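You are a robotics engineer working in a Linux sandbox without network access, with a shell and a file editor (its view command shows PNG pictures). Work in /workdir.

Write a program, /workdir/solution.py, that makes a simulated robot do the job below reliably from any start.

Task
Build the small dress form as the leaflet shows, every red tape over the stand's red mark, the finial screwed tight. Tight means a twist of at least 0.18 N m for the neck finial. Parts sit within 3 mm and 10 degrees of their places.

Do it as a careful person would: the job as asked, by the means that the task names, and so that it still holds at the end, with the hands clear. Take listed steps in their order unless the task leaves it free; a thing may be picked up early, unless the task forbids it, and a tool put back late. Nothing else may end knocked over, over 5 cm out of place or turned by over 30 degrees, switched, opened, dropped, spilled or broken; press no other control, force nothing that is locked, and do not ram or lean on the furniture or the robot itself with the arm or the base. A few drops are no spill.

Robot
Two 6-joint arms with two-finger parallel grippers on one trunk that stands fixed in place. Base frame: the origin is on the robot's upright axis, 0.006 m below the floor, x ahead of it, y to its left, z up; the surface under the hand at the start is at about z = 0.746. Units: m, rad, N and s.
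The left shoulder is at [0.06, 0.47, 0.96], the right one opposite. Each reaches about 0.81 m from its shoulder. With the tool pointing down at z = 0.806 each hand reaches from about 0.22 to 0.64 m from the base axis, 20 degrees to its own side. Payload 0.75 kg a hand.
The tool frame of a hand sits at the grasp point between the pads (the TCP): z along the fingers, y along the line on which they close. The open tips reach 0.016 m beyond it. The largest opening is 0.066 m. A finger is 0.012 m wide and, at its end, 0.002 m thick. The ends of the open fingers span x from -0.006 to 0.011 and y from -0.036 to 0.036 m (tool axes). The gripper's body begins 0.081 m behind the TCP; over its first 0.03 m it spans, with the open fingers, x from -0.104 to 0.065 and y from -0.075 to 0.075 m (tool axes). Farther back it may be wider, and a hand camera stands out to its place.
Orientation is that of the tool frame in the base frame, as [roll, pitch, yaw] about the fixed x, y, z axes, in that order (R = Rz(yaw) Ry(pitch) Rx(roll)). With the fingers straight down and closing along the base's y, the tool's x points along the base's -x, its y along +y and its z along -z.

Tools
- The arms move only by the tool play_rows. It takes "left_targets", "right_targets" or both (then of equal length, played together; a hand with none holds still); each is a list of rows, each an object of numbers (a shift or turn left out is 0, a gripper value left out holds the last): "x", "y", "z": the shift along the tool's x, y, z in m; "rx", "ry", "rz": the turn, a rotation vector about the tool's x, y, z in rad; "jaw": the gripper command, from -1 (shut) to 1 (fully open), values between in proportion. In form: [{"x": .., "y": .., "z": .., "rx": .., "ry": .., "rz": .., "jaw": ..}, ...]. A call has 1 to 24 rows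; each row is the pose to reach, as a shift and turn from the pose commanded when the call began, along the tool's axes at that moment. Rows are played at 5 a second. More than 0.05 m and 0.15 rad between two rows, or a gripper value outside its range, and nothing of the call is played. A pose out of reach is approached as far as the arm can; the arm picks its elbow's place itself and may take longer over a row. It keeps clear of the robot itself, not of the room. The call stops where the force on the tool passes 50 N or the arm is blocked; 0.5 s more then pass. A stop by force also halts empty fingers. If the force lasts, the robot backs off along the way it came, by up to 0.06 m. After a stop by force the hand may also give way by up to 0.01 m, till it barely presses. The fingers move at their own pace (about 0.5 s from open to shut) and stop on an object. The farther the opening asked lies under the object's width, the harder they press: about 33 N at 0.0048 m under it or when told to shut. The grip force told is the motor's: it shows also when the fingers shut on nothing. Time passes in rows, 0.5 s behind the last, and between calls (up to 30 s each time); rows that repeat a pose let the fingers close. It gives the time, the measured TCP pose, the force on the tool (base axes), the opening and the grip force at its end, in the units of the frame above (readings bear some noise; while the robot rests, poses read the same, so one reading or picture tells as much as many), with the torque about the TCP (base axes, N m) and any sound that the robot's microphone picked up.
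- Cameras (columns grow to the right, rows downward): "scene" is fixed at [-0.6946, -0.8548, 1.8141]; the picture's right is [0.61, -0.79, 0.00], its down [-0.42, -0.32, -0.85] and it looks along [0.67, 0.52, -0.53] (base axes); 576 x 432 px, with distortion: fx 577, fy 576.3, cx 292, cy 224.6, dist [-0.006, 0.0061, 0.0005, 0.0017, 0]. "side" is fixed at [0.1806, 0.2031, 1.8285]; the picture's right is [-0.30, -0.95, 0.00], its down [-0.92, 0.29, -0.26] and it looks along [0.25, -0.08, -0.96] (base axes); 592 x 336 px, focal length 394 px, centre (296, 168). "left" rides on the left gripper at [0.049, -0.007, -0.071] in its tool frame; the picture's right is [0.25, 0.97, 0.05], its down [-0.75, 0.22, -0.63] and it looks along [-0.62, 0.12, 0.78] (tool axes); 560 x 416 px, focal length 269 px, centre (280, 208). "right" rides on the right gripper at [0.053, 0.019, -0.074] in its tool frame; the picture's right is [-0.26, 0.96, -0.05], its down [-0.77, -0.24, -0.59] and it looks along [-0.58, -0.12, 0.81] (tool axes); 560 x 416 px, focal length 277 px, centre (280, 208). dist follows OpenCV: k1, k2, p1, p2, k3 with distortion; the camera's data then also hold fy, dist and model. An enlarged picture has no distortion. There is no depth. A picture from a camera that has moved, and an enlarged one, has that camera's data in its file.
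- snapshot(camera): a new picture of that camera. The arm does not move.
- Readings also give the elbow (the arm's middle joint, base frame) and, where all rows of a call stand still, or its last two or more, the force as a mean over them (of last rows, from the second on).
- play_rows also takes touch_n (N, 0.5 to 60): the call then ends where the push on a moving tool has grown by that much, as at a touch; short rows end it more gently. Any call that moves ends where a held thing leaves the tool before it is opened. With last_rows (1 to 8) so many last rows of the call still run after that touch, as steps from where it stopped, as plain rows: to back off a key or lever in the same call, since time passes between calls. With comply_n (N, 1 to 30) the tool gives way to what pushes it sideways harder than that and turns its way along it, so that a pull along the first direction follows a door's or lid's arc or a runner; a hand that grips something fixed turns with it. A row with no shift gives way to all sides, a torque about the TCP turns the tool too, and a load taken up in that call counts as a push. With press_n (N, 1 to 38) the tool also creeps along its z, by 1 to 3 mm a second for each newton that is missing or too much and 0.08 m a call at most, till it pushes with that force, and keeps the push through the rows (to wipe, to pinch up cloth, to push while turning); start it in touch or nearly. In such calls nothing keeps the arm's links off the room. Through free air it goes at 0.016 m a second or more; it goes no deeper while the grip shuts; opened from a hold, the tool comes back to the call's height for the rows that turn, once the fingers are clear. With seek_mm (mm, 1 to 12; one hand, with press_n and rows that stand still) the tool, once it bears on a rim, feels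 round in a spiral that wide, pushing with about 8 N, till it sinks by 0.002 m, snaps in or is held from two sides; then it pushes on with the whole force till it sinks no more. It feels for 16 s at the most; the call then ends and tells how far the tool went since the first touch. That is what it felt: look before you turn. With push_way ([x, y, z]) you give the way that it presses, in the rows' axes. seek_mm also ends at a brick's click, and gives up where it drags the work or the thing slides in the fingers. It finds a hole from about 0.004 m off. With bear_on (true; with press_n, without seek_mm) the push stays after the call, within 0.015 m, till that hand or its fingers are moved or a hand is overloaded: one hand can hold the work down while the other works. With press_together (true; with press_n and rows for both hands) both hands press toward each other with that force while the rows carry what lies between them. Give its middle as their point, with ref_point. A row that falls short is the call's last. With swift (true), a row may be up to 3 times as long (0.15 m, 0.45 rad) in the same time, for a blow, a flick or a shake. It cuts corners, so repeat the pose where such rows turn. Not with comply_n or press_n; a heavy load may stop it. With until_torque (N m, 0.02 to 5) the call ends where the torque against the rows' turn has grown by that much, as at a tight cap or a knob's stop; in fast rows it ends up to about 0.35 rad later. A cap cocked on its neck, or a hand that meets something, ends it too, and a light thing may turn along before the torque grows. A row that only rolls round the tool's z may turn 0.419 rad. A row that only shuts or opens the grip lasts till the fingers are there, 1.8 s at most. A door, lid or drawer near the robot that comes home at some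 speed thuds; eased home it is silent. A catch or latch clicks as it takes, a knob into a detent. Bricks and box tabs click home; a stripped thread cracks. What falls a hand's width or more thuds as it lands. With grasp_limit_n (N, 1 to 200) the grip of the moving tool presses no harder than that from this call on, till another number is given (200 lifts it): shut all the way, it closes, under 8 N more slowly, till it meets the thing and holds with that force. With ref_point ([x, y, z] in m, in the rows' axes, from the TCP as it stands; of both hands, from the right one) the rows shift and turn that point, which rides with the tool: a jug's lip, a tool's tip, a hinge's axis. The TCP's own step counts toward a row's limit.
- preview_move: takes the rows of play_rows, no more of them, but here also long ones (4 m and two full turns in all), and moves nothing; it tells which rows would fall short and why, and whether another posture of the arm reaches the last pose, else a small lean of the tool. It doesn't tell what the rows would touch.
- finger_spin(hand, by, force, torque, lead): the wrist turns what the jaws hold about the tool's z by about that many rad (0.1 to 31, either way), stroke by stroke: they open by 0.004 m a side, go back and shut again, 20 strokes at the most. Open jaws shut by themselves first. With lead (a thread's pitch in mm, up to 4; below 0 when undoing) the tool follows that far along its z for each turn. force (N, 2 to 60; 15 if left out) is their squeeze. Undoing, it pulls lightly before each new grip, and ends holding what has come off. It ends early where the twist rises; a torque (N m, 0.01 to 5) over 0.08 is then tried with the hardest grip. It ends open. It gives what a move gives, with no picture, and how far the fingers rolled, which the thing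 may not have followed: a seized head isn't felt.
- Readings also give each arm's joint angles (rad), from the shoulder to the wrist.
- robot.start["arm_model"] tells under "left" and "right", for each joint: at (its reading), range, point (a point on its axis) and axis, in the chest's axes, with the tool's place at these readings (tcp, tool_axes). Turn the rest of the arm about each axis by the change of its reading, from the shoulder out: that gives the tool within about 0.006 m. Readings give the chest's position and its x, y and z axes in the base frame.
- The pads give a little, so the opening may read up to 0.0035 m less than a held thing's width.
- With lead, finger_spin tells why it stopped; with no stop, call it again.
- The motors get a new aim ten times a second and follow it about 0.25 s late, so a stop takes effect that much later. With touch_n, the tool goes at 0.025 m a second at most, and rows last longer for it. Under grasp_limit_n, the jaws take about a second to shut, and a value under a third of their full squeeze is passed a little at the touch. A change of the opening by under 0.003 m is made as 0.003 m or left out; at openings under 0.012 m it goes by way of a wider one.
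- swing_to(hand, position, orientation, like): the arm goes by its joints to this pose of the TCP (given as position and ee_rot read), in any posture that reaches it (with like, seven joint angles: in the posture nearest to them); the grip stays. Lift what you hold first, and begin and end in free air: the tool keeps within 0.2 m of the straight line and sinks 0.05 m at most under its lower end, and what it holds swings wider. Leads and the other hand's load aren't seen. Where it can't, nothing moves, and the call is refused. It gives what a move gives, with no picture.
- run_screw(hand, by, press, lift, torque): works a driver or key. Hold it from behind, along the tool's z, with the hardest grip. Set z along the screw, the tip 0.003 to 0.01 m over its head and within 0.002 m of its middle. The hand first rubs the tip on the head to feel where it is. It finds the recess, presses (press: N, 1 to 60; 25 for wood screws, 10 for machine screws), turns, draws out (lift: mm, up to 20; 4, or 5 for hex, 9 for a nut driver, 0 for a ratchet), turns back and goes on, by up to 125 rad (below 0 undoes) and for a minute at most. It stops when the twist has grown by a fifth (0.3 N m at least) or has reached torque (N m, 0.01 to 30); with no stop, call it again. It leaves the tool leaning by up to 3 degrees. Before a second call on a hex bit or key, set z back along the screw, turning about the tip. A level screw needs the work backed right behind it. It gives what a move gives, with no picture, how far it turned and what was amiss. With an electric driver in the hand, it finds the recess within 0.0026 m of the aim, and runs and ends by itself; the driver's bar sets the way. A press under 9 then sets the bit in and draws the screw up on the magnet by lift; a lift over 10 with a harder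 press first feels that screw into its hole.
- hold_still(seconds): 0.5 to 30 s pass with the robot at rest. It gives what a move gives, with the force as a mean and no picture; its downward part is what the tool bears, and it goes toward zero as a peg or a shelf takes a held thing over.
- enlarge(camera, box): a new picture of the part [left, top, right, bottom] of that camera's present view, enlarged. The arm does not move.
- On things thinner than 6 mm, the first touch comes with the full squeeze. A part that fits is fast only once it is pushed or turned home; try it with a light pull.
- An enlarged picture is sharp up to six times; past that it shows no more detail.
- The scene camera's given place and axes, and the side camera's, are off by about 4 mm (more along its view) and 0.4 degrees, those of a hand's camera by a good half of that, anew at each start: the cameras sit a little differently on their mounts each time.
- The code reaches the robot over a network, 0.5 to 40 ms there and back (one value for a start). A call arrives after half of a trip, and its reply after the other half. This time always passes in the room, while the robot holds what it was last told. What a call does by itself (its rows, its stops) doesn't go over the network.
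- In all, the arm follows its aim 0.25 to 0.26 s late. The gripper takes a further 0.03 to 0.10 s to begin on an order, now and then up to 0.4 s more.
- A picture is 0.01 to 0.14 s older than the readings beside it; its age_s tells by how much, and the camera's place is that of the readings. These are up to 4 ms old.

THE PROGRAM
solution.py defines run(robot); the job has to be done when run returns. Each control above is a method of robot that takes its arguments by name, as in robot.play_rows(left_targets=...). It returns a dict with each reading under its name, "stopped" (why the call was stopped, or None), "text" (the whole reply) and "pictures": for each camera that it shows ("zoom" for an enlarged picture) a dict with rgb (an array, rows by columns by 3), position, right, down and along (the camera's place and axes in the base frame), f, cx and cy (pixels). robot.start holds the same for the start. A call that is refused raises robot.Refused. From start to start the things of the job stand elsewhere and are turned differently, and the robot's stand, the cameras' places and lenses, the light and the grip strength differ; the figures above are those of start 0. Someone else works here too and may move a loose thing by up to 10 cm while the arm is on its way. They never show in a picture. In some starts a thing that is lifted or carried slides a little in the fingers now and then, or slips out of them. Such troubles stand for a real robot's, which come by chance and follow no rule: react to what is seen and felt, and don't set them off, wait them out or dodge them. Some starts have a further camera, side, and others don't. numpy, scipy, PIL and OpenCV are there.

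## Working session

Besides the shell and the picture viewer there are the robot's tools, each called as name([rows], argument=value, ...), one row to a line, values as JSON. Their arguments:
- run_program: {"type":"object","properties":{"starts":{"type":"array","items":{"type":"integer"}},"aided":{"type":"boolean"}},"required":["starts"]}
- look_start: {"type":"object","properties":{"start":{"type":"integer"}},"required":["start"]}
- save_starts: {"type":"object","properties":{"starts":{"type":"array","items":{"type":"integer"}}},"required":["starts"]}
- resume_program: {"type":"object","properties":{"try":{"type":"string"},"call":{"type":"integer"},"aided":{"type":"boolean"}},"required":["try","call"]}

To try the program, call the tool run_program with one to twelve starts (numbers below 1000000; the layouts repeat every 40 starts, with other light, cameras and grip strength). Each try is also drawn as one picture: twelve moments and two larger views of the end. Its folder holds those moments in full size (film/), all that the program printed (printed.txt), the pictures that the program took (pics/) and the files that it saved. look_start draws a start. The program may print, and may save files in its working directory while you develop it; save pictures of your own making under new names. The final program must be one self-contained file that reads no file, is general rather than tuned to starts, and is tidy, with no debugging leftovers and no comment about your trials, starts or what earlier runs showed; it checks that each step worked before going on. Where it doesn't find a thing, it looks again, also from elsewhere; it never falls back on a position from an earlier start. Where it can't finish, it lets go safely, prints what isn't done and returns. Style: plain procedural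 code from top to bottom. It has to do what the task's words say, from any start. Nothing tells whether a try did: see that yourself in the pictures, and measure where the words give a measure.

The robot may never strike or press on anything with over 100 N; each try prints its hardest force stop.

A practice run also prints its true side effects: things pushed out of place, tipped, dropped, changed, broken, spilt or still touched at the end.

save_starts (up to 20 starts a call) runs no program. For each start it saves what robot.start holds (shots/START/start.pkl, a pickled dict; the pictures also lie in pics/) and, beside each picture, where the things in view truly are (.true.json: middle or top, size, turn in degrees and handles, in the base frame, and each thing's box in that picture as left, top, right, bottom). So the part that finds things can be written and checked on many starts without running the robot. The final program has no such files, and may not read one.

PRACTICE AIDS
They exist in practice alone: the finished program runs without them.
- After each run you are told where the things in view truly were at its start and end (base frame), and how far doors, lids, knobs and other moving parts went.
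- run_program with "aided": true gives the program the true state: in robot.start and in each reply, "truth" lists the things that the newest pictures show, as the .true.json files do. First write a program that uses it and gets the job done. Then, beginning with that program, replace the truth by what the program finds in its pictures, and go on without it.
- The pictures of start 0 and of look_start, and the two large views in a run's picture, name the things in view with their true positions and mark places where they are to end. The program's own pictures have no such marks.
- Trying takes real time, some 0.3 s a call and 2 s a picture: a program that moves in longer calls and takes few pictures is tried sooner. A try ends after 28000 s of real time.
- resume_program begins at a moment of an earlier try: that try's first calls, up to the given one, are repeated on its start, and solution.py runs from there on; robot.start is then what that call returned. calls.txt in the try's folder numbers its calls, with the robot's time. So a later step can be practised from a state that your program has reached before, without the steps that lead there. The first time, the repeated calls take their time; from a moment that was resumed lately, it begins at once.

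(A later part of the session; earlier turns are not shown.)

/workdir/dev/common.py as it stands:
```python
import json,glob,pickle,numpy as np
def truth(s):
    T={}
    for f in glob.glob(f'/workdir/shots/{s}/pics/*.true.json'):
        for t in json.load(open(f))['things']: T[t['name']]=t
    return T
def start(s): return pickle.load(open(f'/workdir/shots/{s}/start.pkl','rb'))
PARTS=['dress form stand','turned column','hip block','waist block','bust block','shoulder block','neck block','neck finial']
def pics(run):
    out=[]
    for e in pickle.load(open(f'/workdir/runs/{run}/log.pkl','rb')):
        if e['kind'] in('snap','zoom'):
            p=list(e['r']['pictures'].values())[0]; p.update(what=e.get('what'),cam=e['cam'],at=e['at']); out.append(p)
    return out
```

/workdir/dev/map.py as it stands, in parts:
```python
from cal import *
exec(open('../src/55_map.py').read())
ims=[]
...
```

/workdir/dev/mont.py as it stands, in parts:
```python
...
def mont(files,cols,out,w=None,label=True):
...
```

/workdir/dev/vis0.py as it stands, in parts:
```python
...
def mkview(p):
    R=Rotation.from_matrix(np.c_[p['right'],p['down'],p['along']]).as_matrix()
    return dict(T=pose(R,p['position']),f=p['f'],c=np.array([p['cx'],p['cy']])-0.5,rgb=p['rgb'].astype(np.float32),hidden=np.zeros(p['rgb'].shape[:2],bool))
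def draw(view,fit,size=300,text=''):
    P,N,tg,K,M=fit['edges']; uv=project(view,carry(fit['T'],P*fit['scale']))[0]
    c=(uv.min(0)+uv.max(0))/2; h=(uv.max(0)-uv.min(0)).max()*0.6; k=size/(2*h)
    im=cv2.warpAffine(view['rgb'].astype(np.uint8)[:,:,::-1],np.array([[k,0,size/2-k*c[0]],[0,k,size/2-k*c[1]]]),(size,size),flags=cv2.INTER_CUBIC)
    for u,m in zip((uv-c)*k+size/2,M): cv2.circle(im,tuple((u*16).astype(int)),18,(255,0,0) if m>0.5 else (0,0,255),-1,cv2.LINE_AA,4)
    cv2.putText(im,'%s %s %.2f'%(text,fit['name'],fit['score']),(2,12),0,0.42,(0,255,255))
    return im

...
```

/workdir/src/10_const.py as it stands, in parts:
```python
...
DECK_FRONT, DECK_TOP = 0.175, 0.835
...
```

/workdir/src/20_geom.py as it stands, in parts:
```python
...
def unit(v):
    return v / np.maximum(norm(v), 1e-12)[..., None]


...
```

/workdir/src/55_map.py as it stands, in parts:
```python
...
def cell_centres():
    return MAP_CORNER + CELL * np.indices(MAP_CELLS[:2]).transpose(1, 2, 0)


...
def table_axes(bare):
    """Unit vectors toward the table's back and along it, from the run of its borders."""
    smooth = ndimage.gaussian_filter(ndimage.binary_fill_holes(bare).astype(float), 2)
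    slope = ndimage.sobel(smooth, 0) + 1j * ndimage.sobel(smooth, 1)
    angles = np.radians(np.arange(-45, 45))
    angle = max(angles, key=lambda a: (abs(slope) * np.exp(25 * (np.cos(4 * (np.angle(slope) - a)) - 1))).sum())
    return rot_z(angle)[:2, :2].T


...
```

View /workdir/dev/m.png

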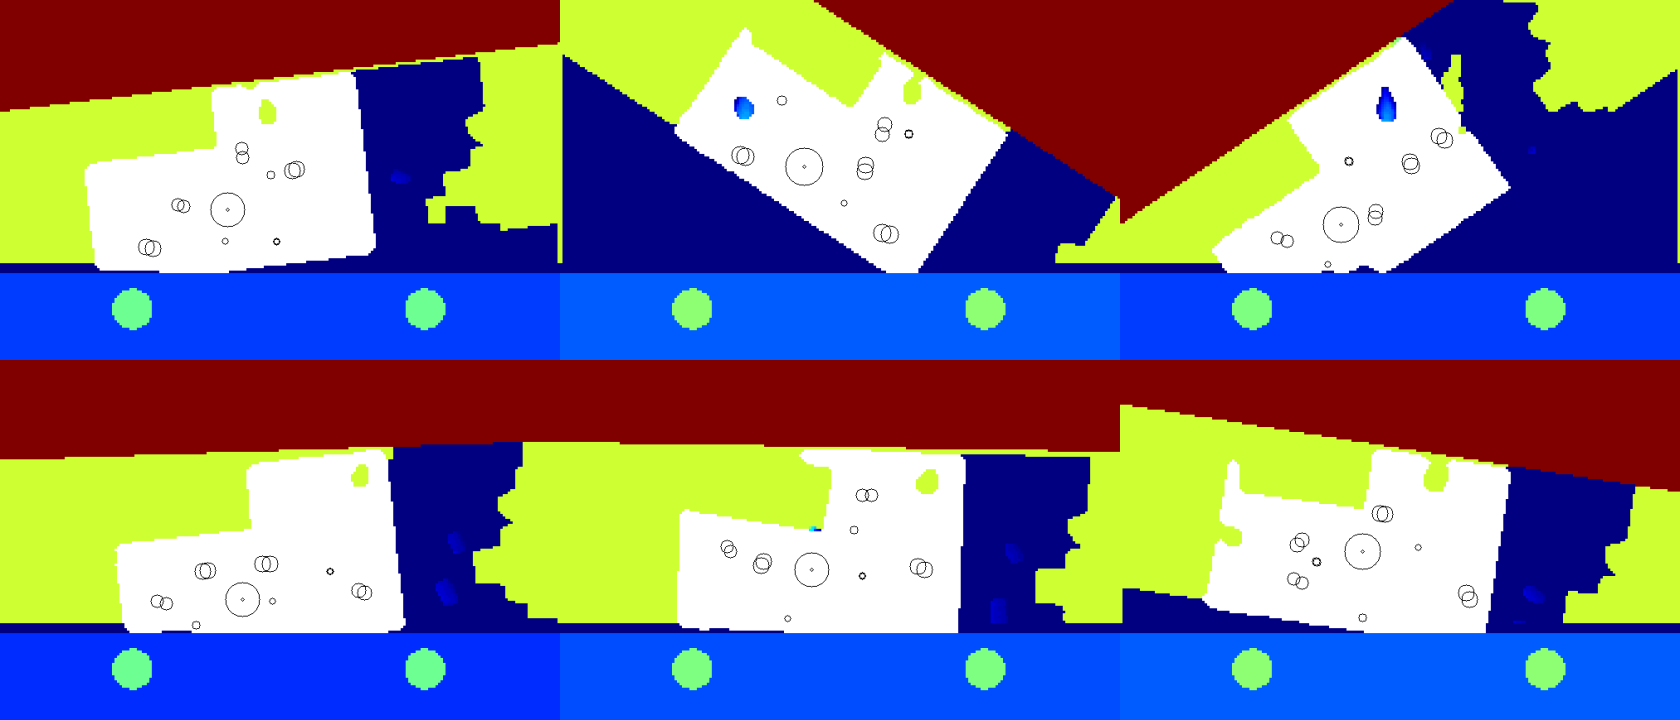

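```bash
cd /workdir && python3 - <<'EOF'
s=open('src/55_map.py').read()
s=s.replace("astype(float), 2)\n    slope = ndimage.sobel(smooth, 0) + 1j * ndimage.sobel(smooth, 1)","astype(float), 3)\n    slope = (ndimage.sobel(smooth, 0) + 1j * ndimage.sobel(smooth, 1)) * (cell_centres()[..., 0] > DECK_FRONT + 0.08)")
s=s.replace("np.exp(25 *","np.exp(12 *")
open('src/55_map.py','w').write(s)
EOF
cd dev && cat > st.py <<'EOF'
from vis0 import *
out=pickle.load(open('rec.pkl','rb')); ims=[]
for s,L in out.items():
    F=[(p,f) for p,f,tn in L if f['name']=='stand' and f['score']>0.7]
    F.sort(key=lambda a:unit(a[0]['position']-a[1]['T'][:3,3])[2])
    if s in (9,19,28,36): ims.append(draw(mkview(F[0][0]),F[0][1],420))
for r in ('009_start3','009_start17','009_start23','009_start31'):
    p=[p for p in pics(r) if p['what']=='tip'][0]; H,W=p['rgb'].shape[:2]; ims.append(np.ascontiguousarray(p['rgb'][H//2-110:H//2+50,W//2-80:W//2+80,::-1]))
mont(ims,4,'m.png')
EOF
python3 st.py
```

```text
(no output)
```

View /workdir/dev/m.png

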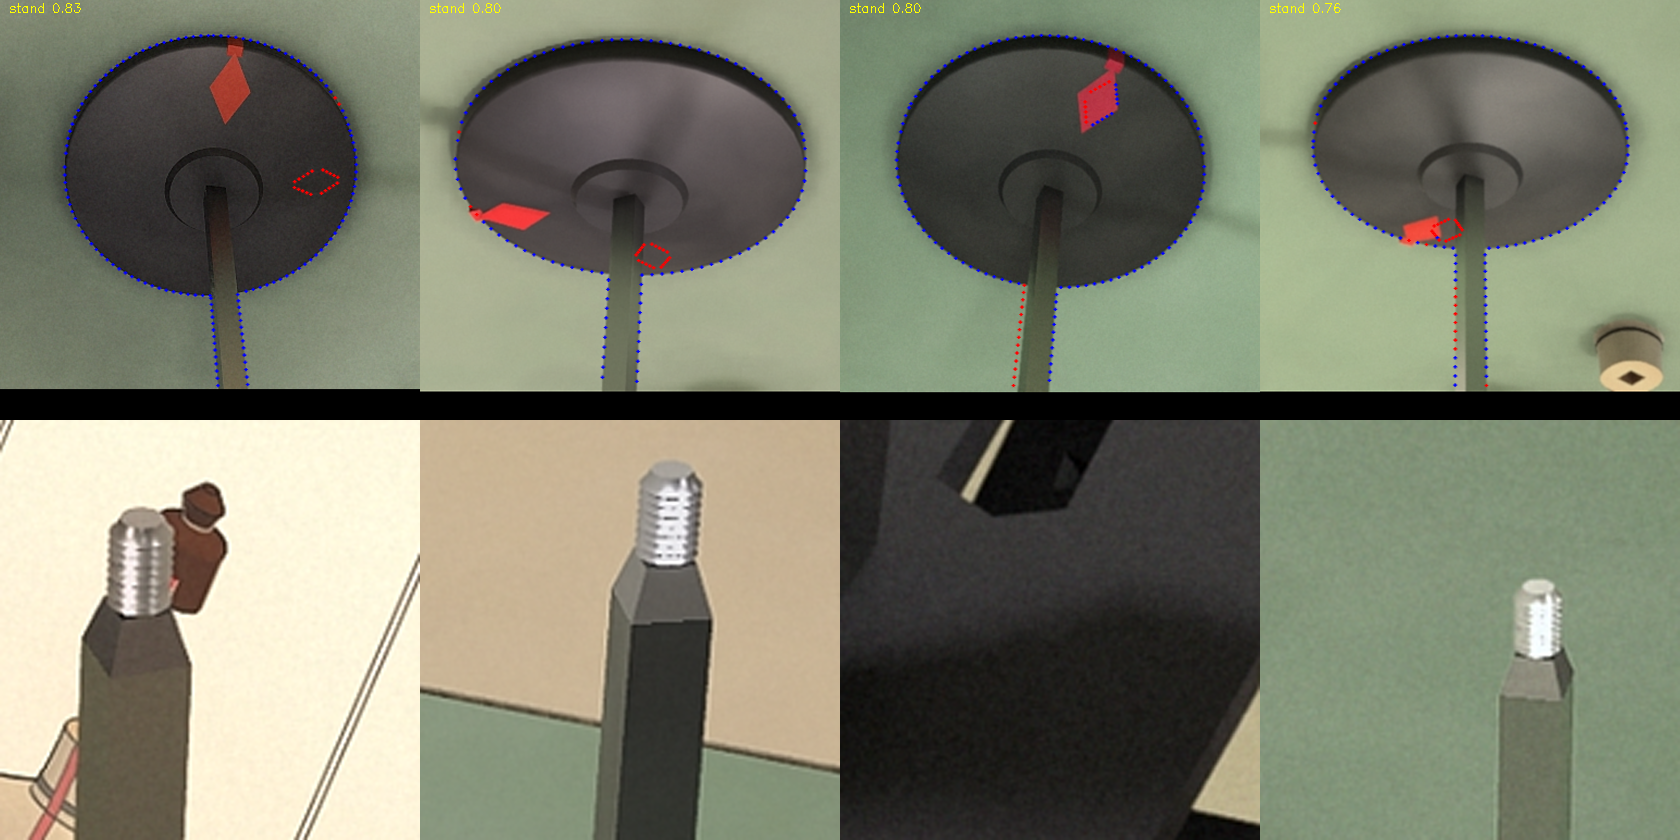

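```bash
cd /workdir && ls -la . src dev runs | head -150 && wc -l src/*
```

```text
.:
total 68
drwxr-xr-x  8 agent agent  4096 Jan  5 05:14 .
drwxr-xr-x 22 root  root   4096 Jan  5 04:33 ..
drwxr-xr-x  2 agent agent  4096 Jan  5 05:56 dev
drwxr-xr-x  2 agent agent  4096 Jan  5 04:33 pics
drwxr-xr-x 32 agent agent  4096 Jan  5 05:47 runs
drwxr-xr-x 42 agent agent  4096 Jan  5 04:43 shots
-rw-r--r--  1 agent agent 29114 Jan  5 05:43 solution.py
drwxr-xr-x  2 agent agent  4096 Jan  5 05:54 src
drwxr-xr-x  3 agent agent  4096 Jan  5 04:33 start0

dev:
total 216412
drwxr-xr-x 2 agent agent      4096 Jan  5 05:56 .
drwxr-xr-x 8 agent agent      4096 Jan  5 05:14 ..
-rw-r--r-- 1 agent agent      1394 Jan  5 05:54 cal.py
-rw-r--r-- 1 agent agent      1540 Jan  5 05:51 cal2.py
-rw-r--r-- 1 agent agent       671 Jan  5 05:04 common.py
-rw-r--r-- 1 agent agent       782 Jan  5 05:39 fing.py
-rw-r--r-- 1 agent agent      1252 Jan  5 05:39 fing2.py
-rw-r--r-- 1 agent agent       592 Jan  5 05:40 fing3.py
-rw-r--r-- 1 agent agent       693 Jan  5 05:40 fing4.py
-rw-r--r-- 1 agent agent      3855 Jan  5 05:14 fitshape.py
-rw-r--r-- 1 agent agent      3945 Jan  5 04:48 kin0.py
-rw-r--r-- 1 agent agent   3179604 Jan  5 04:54 leaf.pkl
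-rw-r--r-- 1 agent agent   3222743 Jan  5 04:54 leaf2.pkl
-rw-r--r-- 1 agent agent       991 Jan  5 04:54 leaf2.py
-rw-r--r-- 1 agent agent      2629 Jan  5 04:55 leaf3.py
-rw-r--r-- 1 agent agent      2857 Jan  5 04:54 leafpose.py
-rw-r--r-- 1 agent agent   1515537 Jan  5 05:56 m.png
-rw-r--r-- 1 agent agent      1064 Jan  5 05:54 map.py
-rwxr-xr-x 1 agent agent       173 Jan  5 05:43 mk.sh
-rw-r--r-- 1 agent agent       709 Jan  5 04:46 mont.py
-rw-r--r-- 1 agent agent 213310447 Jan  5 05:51 rec.pkl
-rw-r--r-- 1 agent agent      1397 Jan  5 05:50 rec.py
-rw-r--r-- 1 agent agent    230348 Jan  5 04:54 ref.png
-rw-r--r-- 1 agent agent       930 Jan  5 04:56 sag.py
-rw-r--r-- 1 agent agent      1275 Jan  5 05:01 sag2.py
-rw-r--r-- 1 agent agent      1054 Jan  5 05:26 scan.py
-rw-r--r-- 1 agent agent       730 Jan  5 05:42 seg.py
-rw-r--r-- 1 agent agent      3911 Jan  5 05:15 shapes.pkl
-rw-r--r-- 1 agent agent      1291 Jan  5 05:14 shapes0.py
-rw-r--r-- 1 agent agent       543 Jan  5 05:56 st.py
-rw-r--r-- 1 agent agent      1276 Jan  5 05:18 t1.py
-rw-r--r-- 1 agent agent       542 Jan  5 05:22 t2.py
-rw-r--r-- 1 agent agent       223 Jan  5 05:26 t3.py
-rw-r--r-- 1 agent agent       771 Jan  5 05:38 t4.py
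-rw-r--r-- 1 agent agent      1358 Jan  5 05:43 t5.py
-rw-r--r-- 1 agent agent      7461 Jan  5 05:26 t_lib.py
-rw-r--r-- 1 agent agent      1841 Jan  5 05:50 vis0.py

runs:
total 128
drwxr-xr-x 32 agent agent 4096 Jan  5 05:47 .
drwxr-xr-x  8 agent agent 4096 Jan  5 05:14 ..
drwxr-xr-x  4 agent agent 4096 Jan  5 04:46 003_start3
drwxr-xr-x  4 agent agent 4096 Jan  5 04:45 003_start8
drwxr-xr-x  4 agent agent 4096 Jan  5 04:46 003_start9
drwxr-xr-x  4 agent agent 4096 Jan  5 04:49 004_start9
drwxr-xr-x  4 agent agent 4096 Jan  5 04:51 005_start1
drwxr-xr-x  4 agent agent 4096 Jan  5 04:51 005_start18
drwxr-xr-x  4 agent agent 4096 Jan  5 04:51 005_start24
drwxr-xr-x  4 agent agent 4096 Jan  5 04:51 005_start34
drwxr-xr-x  4 agent agent 4096 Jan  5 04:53 006_start1
drwxr-xr-x  4 agent agent 4096 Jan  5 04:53 006_start24
drwxr-xr-x  4 agent agent 4096 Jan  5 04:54 006_start8
drwxr-xr-x  4 agent agent 4096 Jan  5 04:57 007_start18
drwxr-xr-x  4 agent agent 4096 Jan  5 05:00 008_start18
drwxr-xr-x  4 agent agent 4096 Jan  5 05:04 009_start10
drwxr-xr-x  4 agent agent 4096 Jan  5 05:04 009_start17
drwxr-xr-x  4 agent agent 4096 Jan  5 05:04 009_start23
drwxr-xr-x  4 agent agent 4096 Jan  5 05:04 009_start3
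drwxr-xr-x  4 agent agent 4096 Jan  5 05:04 009_start31
drwxr-xr-x  4 agent agent 4096 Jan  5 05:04 009_start9
drwxr-xr-x  4 agent agent 4096 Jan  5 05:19 010_start8
drwxr-xr-x  4 agent agent 4096 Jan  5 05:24 011_start1005
drwxr-xr-x  4 agent agent 4096 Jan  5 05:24 011_start48
drwxr-xr-x  4 agent agent 4096 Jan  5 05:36 012_start36
drwxr-xr-x  4 agent agent 4096 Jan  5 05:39 013_start37
drwxr-xr-x  4 agent agent 4096 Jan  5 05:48 014_start10
drwxr-xr-x  4 agent agent 4096 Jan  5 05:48 014_start13
drwxr-xr-x  4 agent agent 4096 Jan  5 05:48 014_start19
drwxr-xr-x  4 agent agent 4096 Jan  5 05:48 014_start28
drwxr-xr-x  4 agent agent 4096 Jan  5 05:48 014_start36
drwxr-xr-x  4 agent agent 4096 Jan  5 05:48 014_start9

src:
total 56
drwxr-xr-x 2 agent agent  4096 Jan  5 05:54 .
drwxr-xr-x 8 agent agent  4096 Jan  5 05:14 ..
-rw-r--r-- 1 agent agent   221 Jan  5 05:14 00_head.py
-rw-r--r-- 1 agent agent  2494 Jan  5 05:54 10_const.py
-rw-r--r-- 1 agent agent  2028 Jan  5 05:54 20_geom.py
-rw-r--r-- 1 agent agent  2983 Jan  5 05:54 30_arm.py
-rw-r--r-- 1 agent agent 13038 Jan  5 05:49 40_edges.py
-rw-r--r-- 1 agent agent  3738 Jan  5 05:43 45_table.py
-rw-r--r-- 1 agent agent  3212 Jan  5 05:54 50_calib.py
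-rw-r--r-- 1 agent agent  5606 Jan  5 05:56 55_map.py
    6 src/00_head.py
   43 src/10_const.py
   89 src/20_geom.py
   73 src/30_arm.py
  234 src/40_edges.py
   77 src/45_table.py
   54 src/50_calib.py
  106 src/55_map.py
  682 total
```

```bash
cd /workdir && cat src/00_head.py src/10_const.py src/20_geom.py src/30_arm.py
```

```text
"""Builds the small dress form: column, hip, waist, bust, shoulder and neck go on the stand's rod, then the finial."""
import cv2
import numpy as np
from scipy import ndimage
from scipy.spatial.transform import Rotation


UP = np.array([0.0, 0.0, 1.0])

# The arms: shoulder places, link lengths and joint ranges.
HANDS = ("left", "right")
OTHER = {"left": "right", "right": "left"}
SIDE = {"left": 1, "right": -1}
SHOULDER = {hand: np.array([0.06, 0.47 * SIDE[hand], 0.96]) for hand in HANDS}
UPPER_ARM, UPPER_ARM_SLANT = np.hypot(0.3, 0.05955), np.arctan2(0.05955, 0.3)
FOREARM, HAND_LENGTH = 0.3, 0.1997
JOINT_LOW = np.array([-3.054, -1.815, 0.035, -3.054, -1.8326, -3.054])
JOINT_HIGH = np.array([3.054, 1.2217, 3.107, 3.054, 2.199, 3.054])
HOME = np.array([-0.2, -0.6, 1.8, 0.0, 1.7, 0.0])
# A joint's aim has to lead it by SAG, and by FRICTION more in the way it is to move.
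SAG = np.array([0.0, -0.0195, -0.0055, 0.0, 0.0, 0.0])
FRICTION = np.array([0.0018, 0.0165, 0.0055, 0.001, 0.0025, 0.001])
FULL_OPENING = 0.066

# The gripper in its tool frame, in mm. A finger is given by sections (z, x from, x to, y from, y to) outward of its pad.
FINGER_SECTIONS = [(17, -4, 11, 0, 3), (-35, -19, 25, 1, 24), (-44, -22, 31, 2, 28), (-53, -20, 26, 2, 28), (-72, -14, 22, 3, 28)]
FINGER = np.array([[(x, y, s[0]) for x in s[1:3] for y in s[3:]] for s in FINGER_SECTIONS]) / 1000

# Balls (x, y, z, radius) that cover a finger, and the rest of the hand.
FINGER_BALLS = np.array([(-2, 1, 14, 2), (9, 1, 14, 2), (-3, 5, 1, 6), (10, 5, 1, 6), (-5, 8, -14, 9), (12, 8, -14, 9), (-7, 12, -30, 12),
                         (13, 12, -30, 12), (-9, 15, -45, 14), (18, 15, -45, 14), (4, 17, -63, 17)]) / 1000
HAND_BALLS = np.array([(4, y, -90, 22) for y in (-61, -37, -12, 12, 37, 61)] + [(55, y, -79, 13) for y in (-15, 0, 15)]
                      + [(x, y, z, 20) for x, z in ((-93, -109), (-73, -118)) for y in (-10, 10)]
                      + [(35, 0, -85, 9), (-48, 0, -120, 14), (-8, 0, -117, 32), (0, 0, -158, 33), (0, 0, -200, 38)]) / 1000
LINK_RADIUS = 0.04
DECK_FRONT, DECK_TOP = 0.175, 0.835

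# What is calibrated, in one vector: each arm's joint offsets, camera mount and foot, the table's height, the parts' scale.
OFFSETS = {"left": slice(0, 6), "right": slice(18, 24)}
MOUNT = {"left": slice(6, 12), "right": slice(24, 30)}
FOOT = {"left": slice(12, 18), "right": slice(30, 36)}
TABLE, SCALE = 36, 37
PRIOR = np.r_[np.zeros(36), 0.746, 1.0]
PRIOR_SPREAD = np.r_[np.tile(np.repeat([0.008, 0.045, 0.003, 0.005, 0.005, 0.004], 3), 2), 0.02, 0.06]

# The map of the room: cells of this size, from this corner on.
CELL = 0.008
MAP_CORNER, MAP_CELLS = np.array([-0.1, -0.9]), (145, 225, 64)
TALLEST_THING = 0.29

# ---------------------------------------------------------------- poses

def rot(vector):
    return cv2.Rodrigues(np.asarray(vector, float))[0]


def rotvec(R):
    return Rotation.from_matrix(R).as_rotvec()


def rot_in_plane(angle, i, j):
    R = np.zeros(np.shape(angle) + (3, 3))
    R[..., i, i] = R[..., j, j] = np.cos(angle)
    R[..., j, i], R[..., i, j], R[..., 3 - i - j, 3 - i - j] = np.sin(angle), -np.sin(angle), 1
    return R


def rot_y(angle):
    return rot_in_plane(angle, 2, 0)


def rot_z(angle):
    return rot_in_plane(angle, 0, 1)


def pointing(heading, dip, roll=0.0):
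    """Axes of a tool that points along a heading and dips below the level; unrolled, its fingers close level."""
    return rot_z(heading) @ rot_y(np.pi / 2 + dip) @ rot_z(roll)


def pose(R, p):
    T = np.zeros(np.broadcast_shapes(np.shape(R)[:-2], np.shape(p)[:-1]) + (4, 4))
    T[..., :3, :3], T[..., :3, 3], T[..., 3, 3] = R, p, 1
    return T


def inverse(T):
    return pose(T[:3, :3].T, -T[:3, :3].T @ T[:3, 3])


def carry(T, points):
    return np.asarray(points) @ T[:3, :3].T + T[:3, 3]


def shifted(T, shift):
    return pose(T[..., :3, :3], T[..., :3, 3] + shift)


def raised(T, height):
    return shifted(T, UP * height)


def backed(T, distance):
    return shifted(T, -T[..., :3, 2] * np.asarray(distance)[..., None])


def nudged(T, twist):
    """T shifted by twist[:3] and turned about its own origin by twist[3:]."""
    return pose(rot(twist[3:]) @ T[:3, :3], T[:3, 3] + twist[:3])


def twist_between(A, B):
    return np.r_[B[:3, 3] - A[:3, 3], rotvec(B[:3, :3] @ A[:3, :3].T)]


def spun(T, angle):
    return pose(T[..., :3, :3] @ rot_z(angle), T[..., :3, 3])


def norm(v):
    return np.linalg.norm(v, axis=-1)


def unit(v):
    return v / np.maximum(norm(v), 1e-12)[..., None]


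def wrap(a):
    return (a + np.pi) % (2 * np.pi) - np.pi


def yaw_of(T):
    return np.arctan2(T[1, 0], T[0, 0])


def cross_matrix(v):
    return np.array([[0, -v[2], v[1]], [v[2], 0, -v[0]], [-v[1], v[0], 0]])


# ---------------------------------------------------------------- the arms' geometry

def links(hand, q):
    """For joint angles of any leading shape: the tool's pose, the elbow, the wrist and the forearm's axes."""
    way = -SIDE[hand]
    waist = rot_z(way * q[..., 0])
    elbow = SHOULDER[hand] + (waist @ rot_y(q[..., 1] + UPPER_ARM_SLANT))[..., 2] * UPPER_ARM
    forearm = waist @ rot_y(q[..., 1] + q[..., 2]) @ rot_z(way * q[..., 3])
    wrist = elbow + forearm[..., 2] * FOREARM
    R = forearm @ rot_y(q[..., 4]) @ rot_z(way * q[..., 5])
    return pose(R, wrist + R[..., 2] * HAND_LENGTH), elbow, wrist, forearm


def forward(hand, q):
    return links(hand, q)[0]


def jacobian(hand, q, point):
    T, elbow, wrist, forearm = links(hand, q)
    way = -SIDE[hand]
    level = rot_z(way * q[0])[:, 1]
    axes = np.array([way * UP, level, level, way * forearm[:, 2], forearm[:, 1], way * T[:3, 2]])
    return np.c_[np.cross(axes, point - np.array([SHOULDER[hand]] * 2 + [elbow] + [wrist] * 3)), axes].T


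def backward(hand, T):
    """Joint angles for tool poses of any leading shape; out of reach, the arm is stretched."""
    way, R = -SIDE[hand], T[..., :3, :3]
    w = T[..., :3, 3] - R[..., 2] * HAND_LENGTH - SHOULDER[hand]
    heading = np.arctan2(w[..., 1], w[..., 0])
    bend = np.arccos(np.clip((norm(w) ** 2 - UPPER_ARM ** 2 - FOREARM ** 2) / (2 * UPPER_ARM * FOREARM), -1, 1))
    lean = np.arctan2(norm(w[..., :2]), w[..., 2]) - np.arctan2(FOREARM * np.sin(bend), UPPER_ARM + FOREARM * np.cos(bend))
    W = rot_y(-lean - bend) @ rot_z(-heading) @ R
    return np.stack([way * heading, lean - UPPER_ARM_SLANT, bend + UPPER_ARM_SLANT, way * np.arctan2(W[..., 1, 2], W[..., 0, 2]),
                     np.arccos(np.clip(W[..., 2, 2], -1, 1)), way * np.arctan2(W[..., 2, 1], -W[..., 2, 0])], -1)


def joint_room(q):
    """How far joint angles keep from their ends, from a stretched elbow and from a straight wrist."""
    ends = np.minimum(q - JOINT_LOW, JOINT_HIGH - q).min(-1)
    return np.minimum(ends - 0.05, np.minimum(q[..., 2] - UPPER_ARM_SLANT, q[..., 4]) - 0.25)


def foot_error(job, hand):
    return nudged(pose(np.eye(3), SHOULDER[hand]), job["model"][FOOT[hand]]) @ pose(np.eye(3), -SHOULDER[hand])


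def true_pose(job, hand, q):
    """Where the tool truly is when the joints read q."""
    return foot_error(job, hand) @ forward(hand, q + job["model"][OFFSETS[hand]])


def joints_for(job, hand, T):
    """What the joints read when the tool truly is at T."""
    return backward(hand, inverse(foot_error(job, hand)) @ T) - job["model"][OFFSETS[hand]]


def read_pose(readings, hand):
    return pose(Rotation.from_euler("xyz", readings[hand + "_ee_rot"]).as_matrix(), readings[hand + "_position"])


def joints(job, hand):
    return backward(hand, read_pose(job["readings"], hand))


def tool_pose(job, hand):
    return true_pose(job, hand, joints(job, hand))


def opening(job, hand):
    return job["readings"][hand + "_opening"]
```

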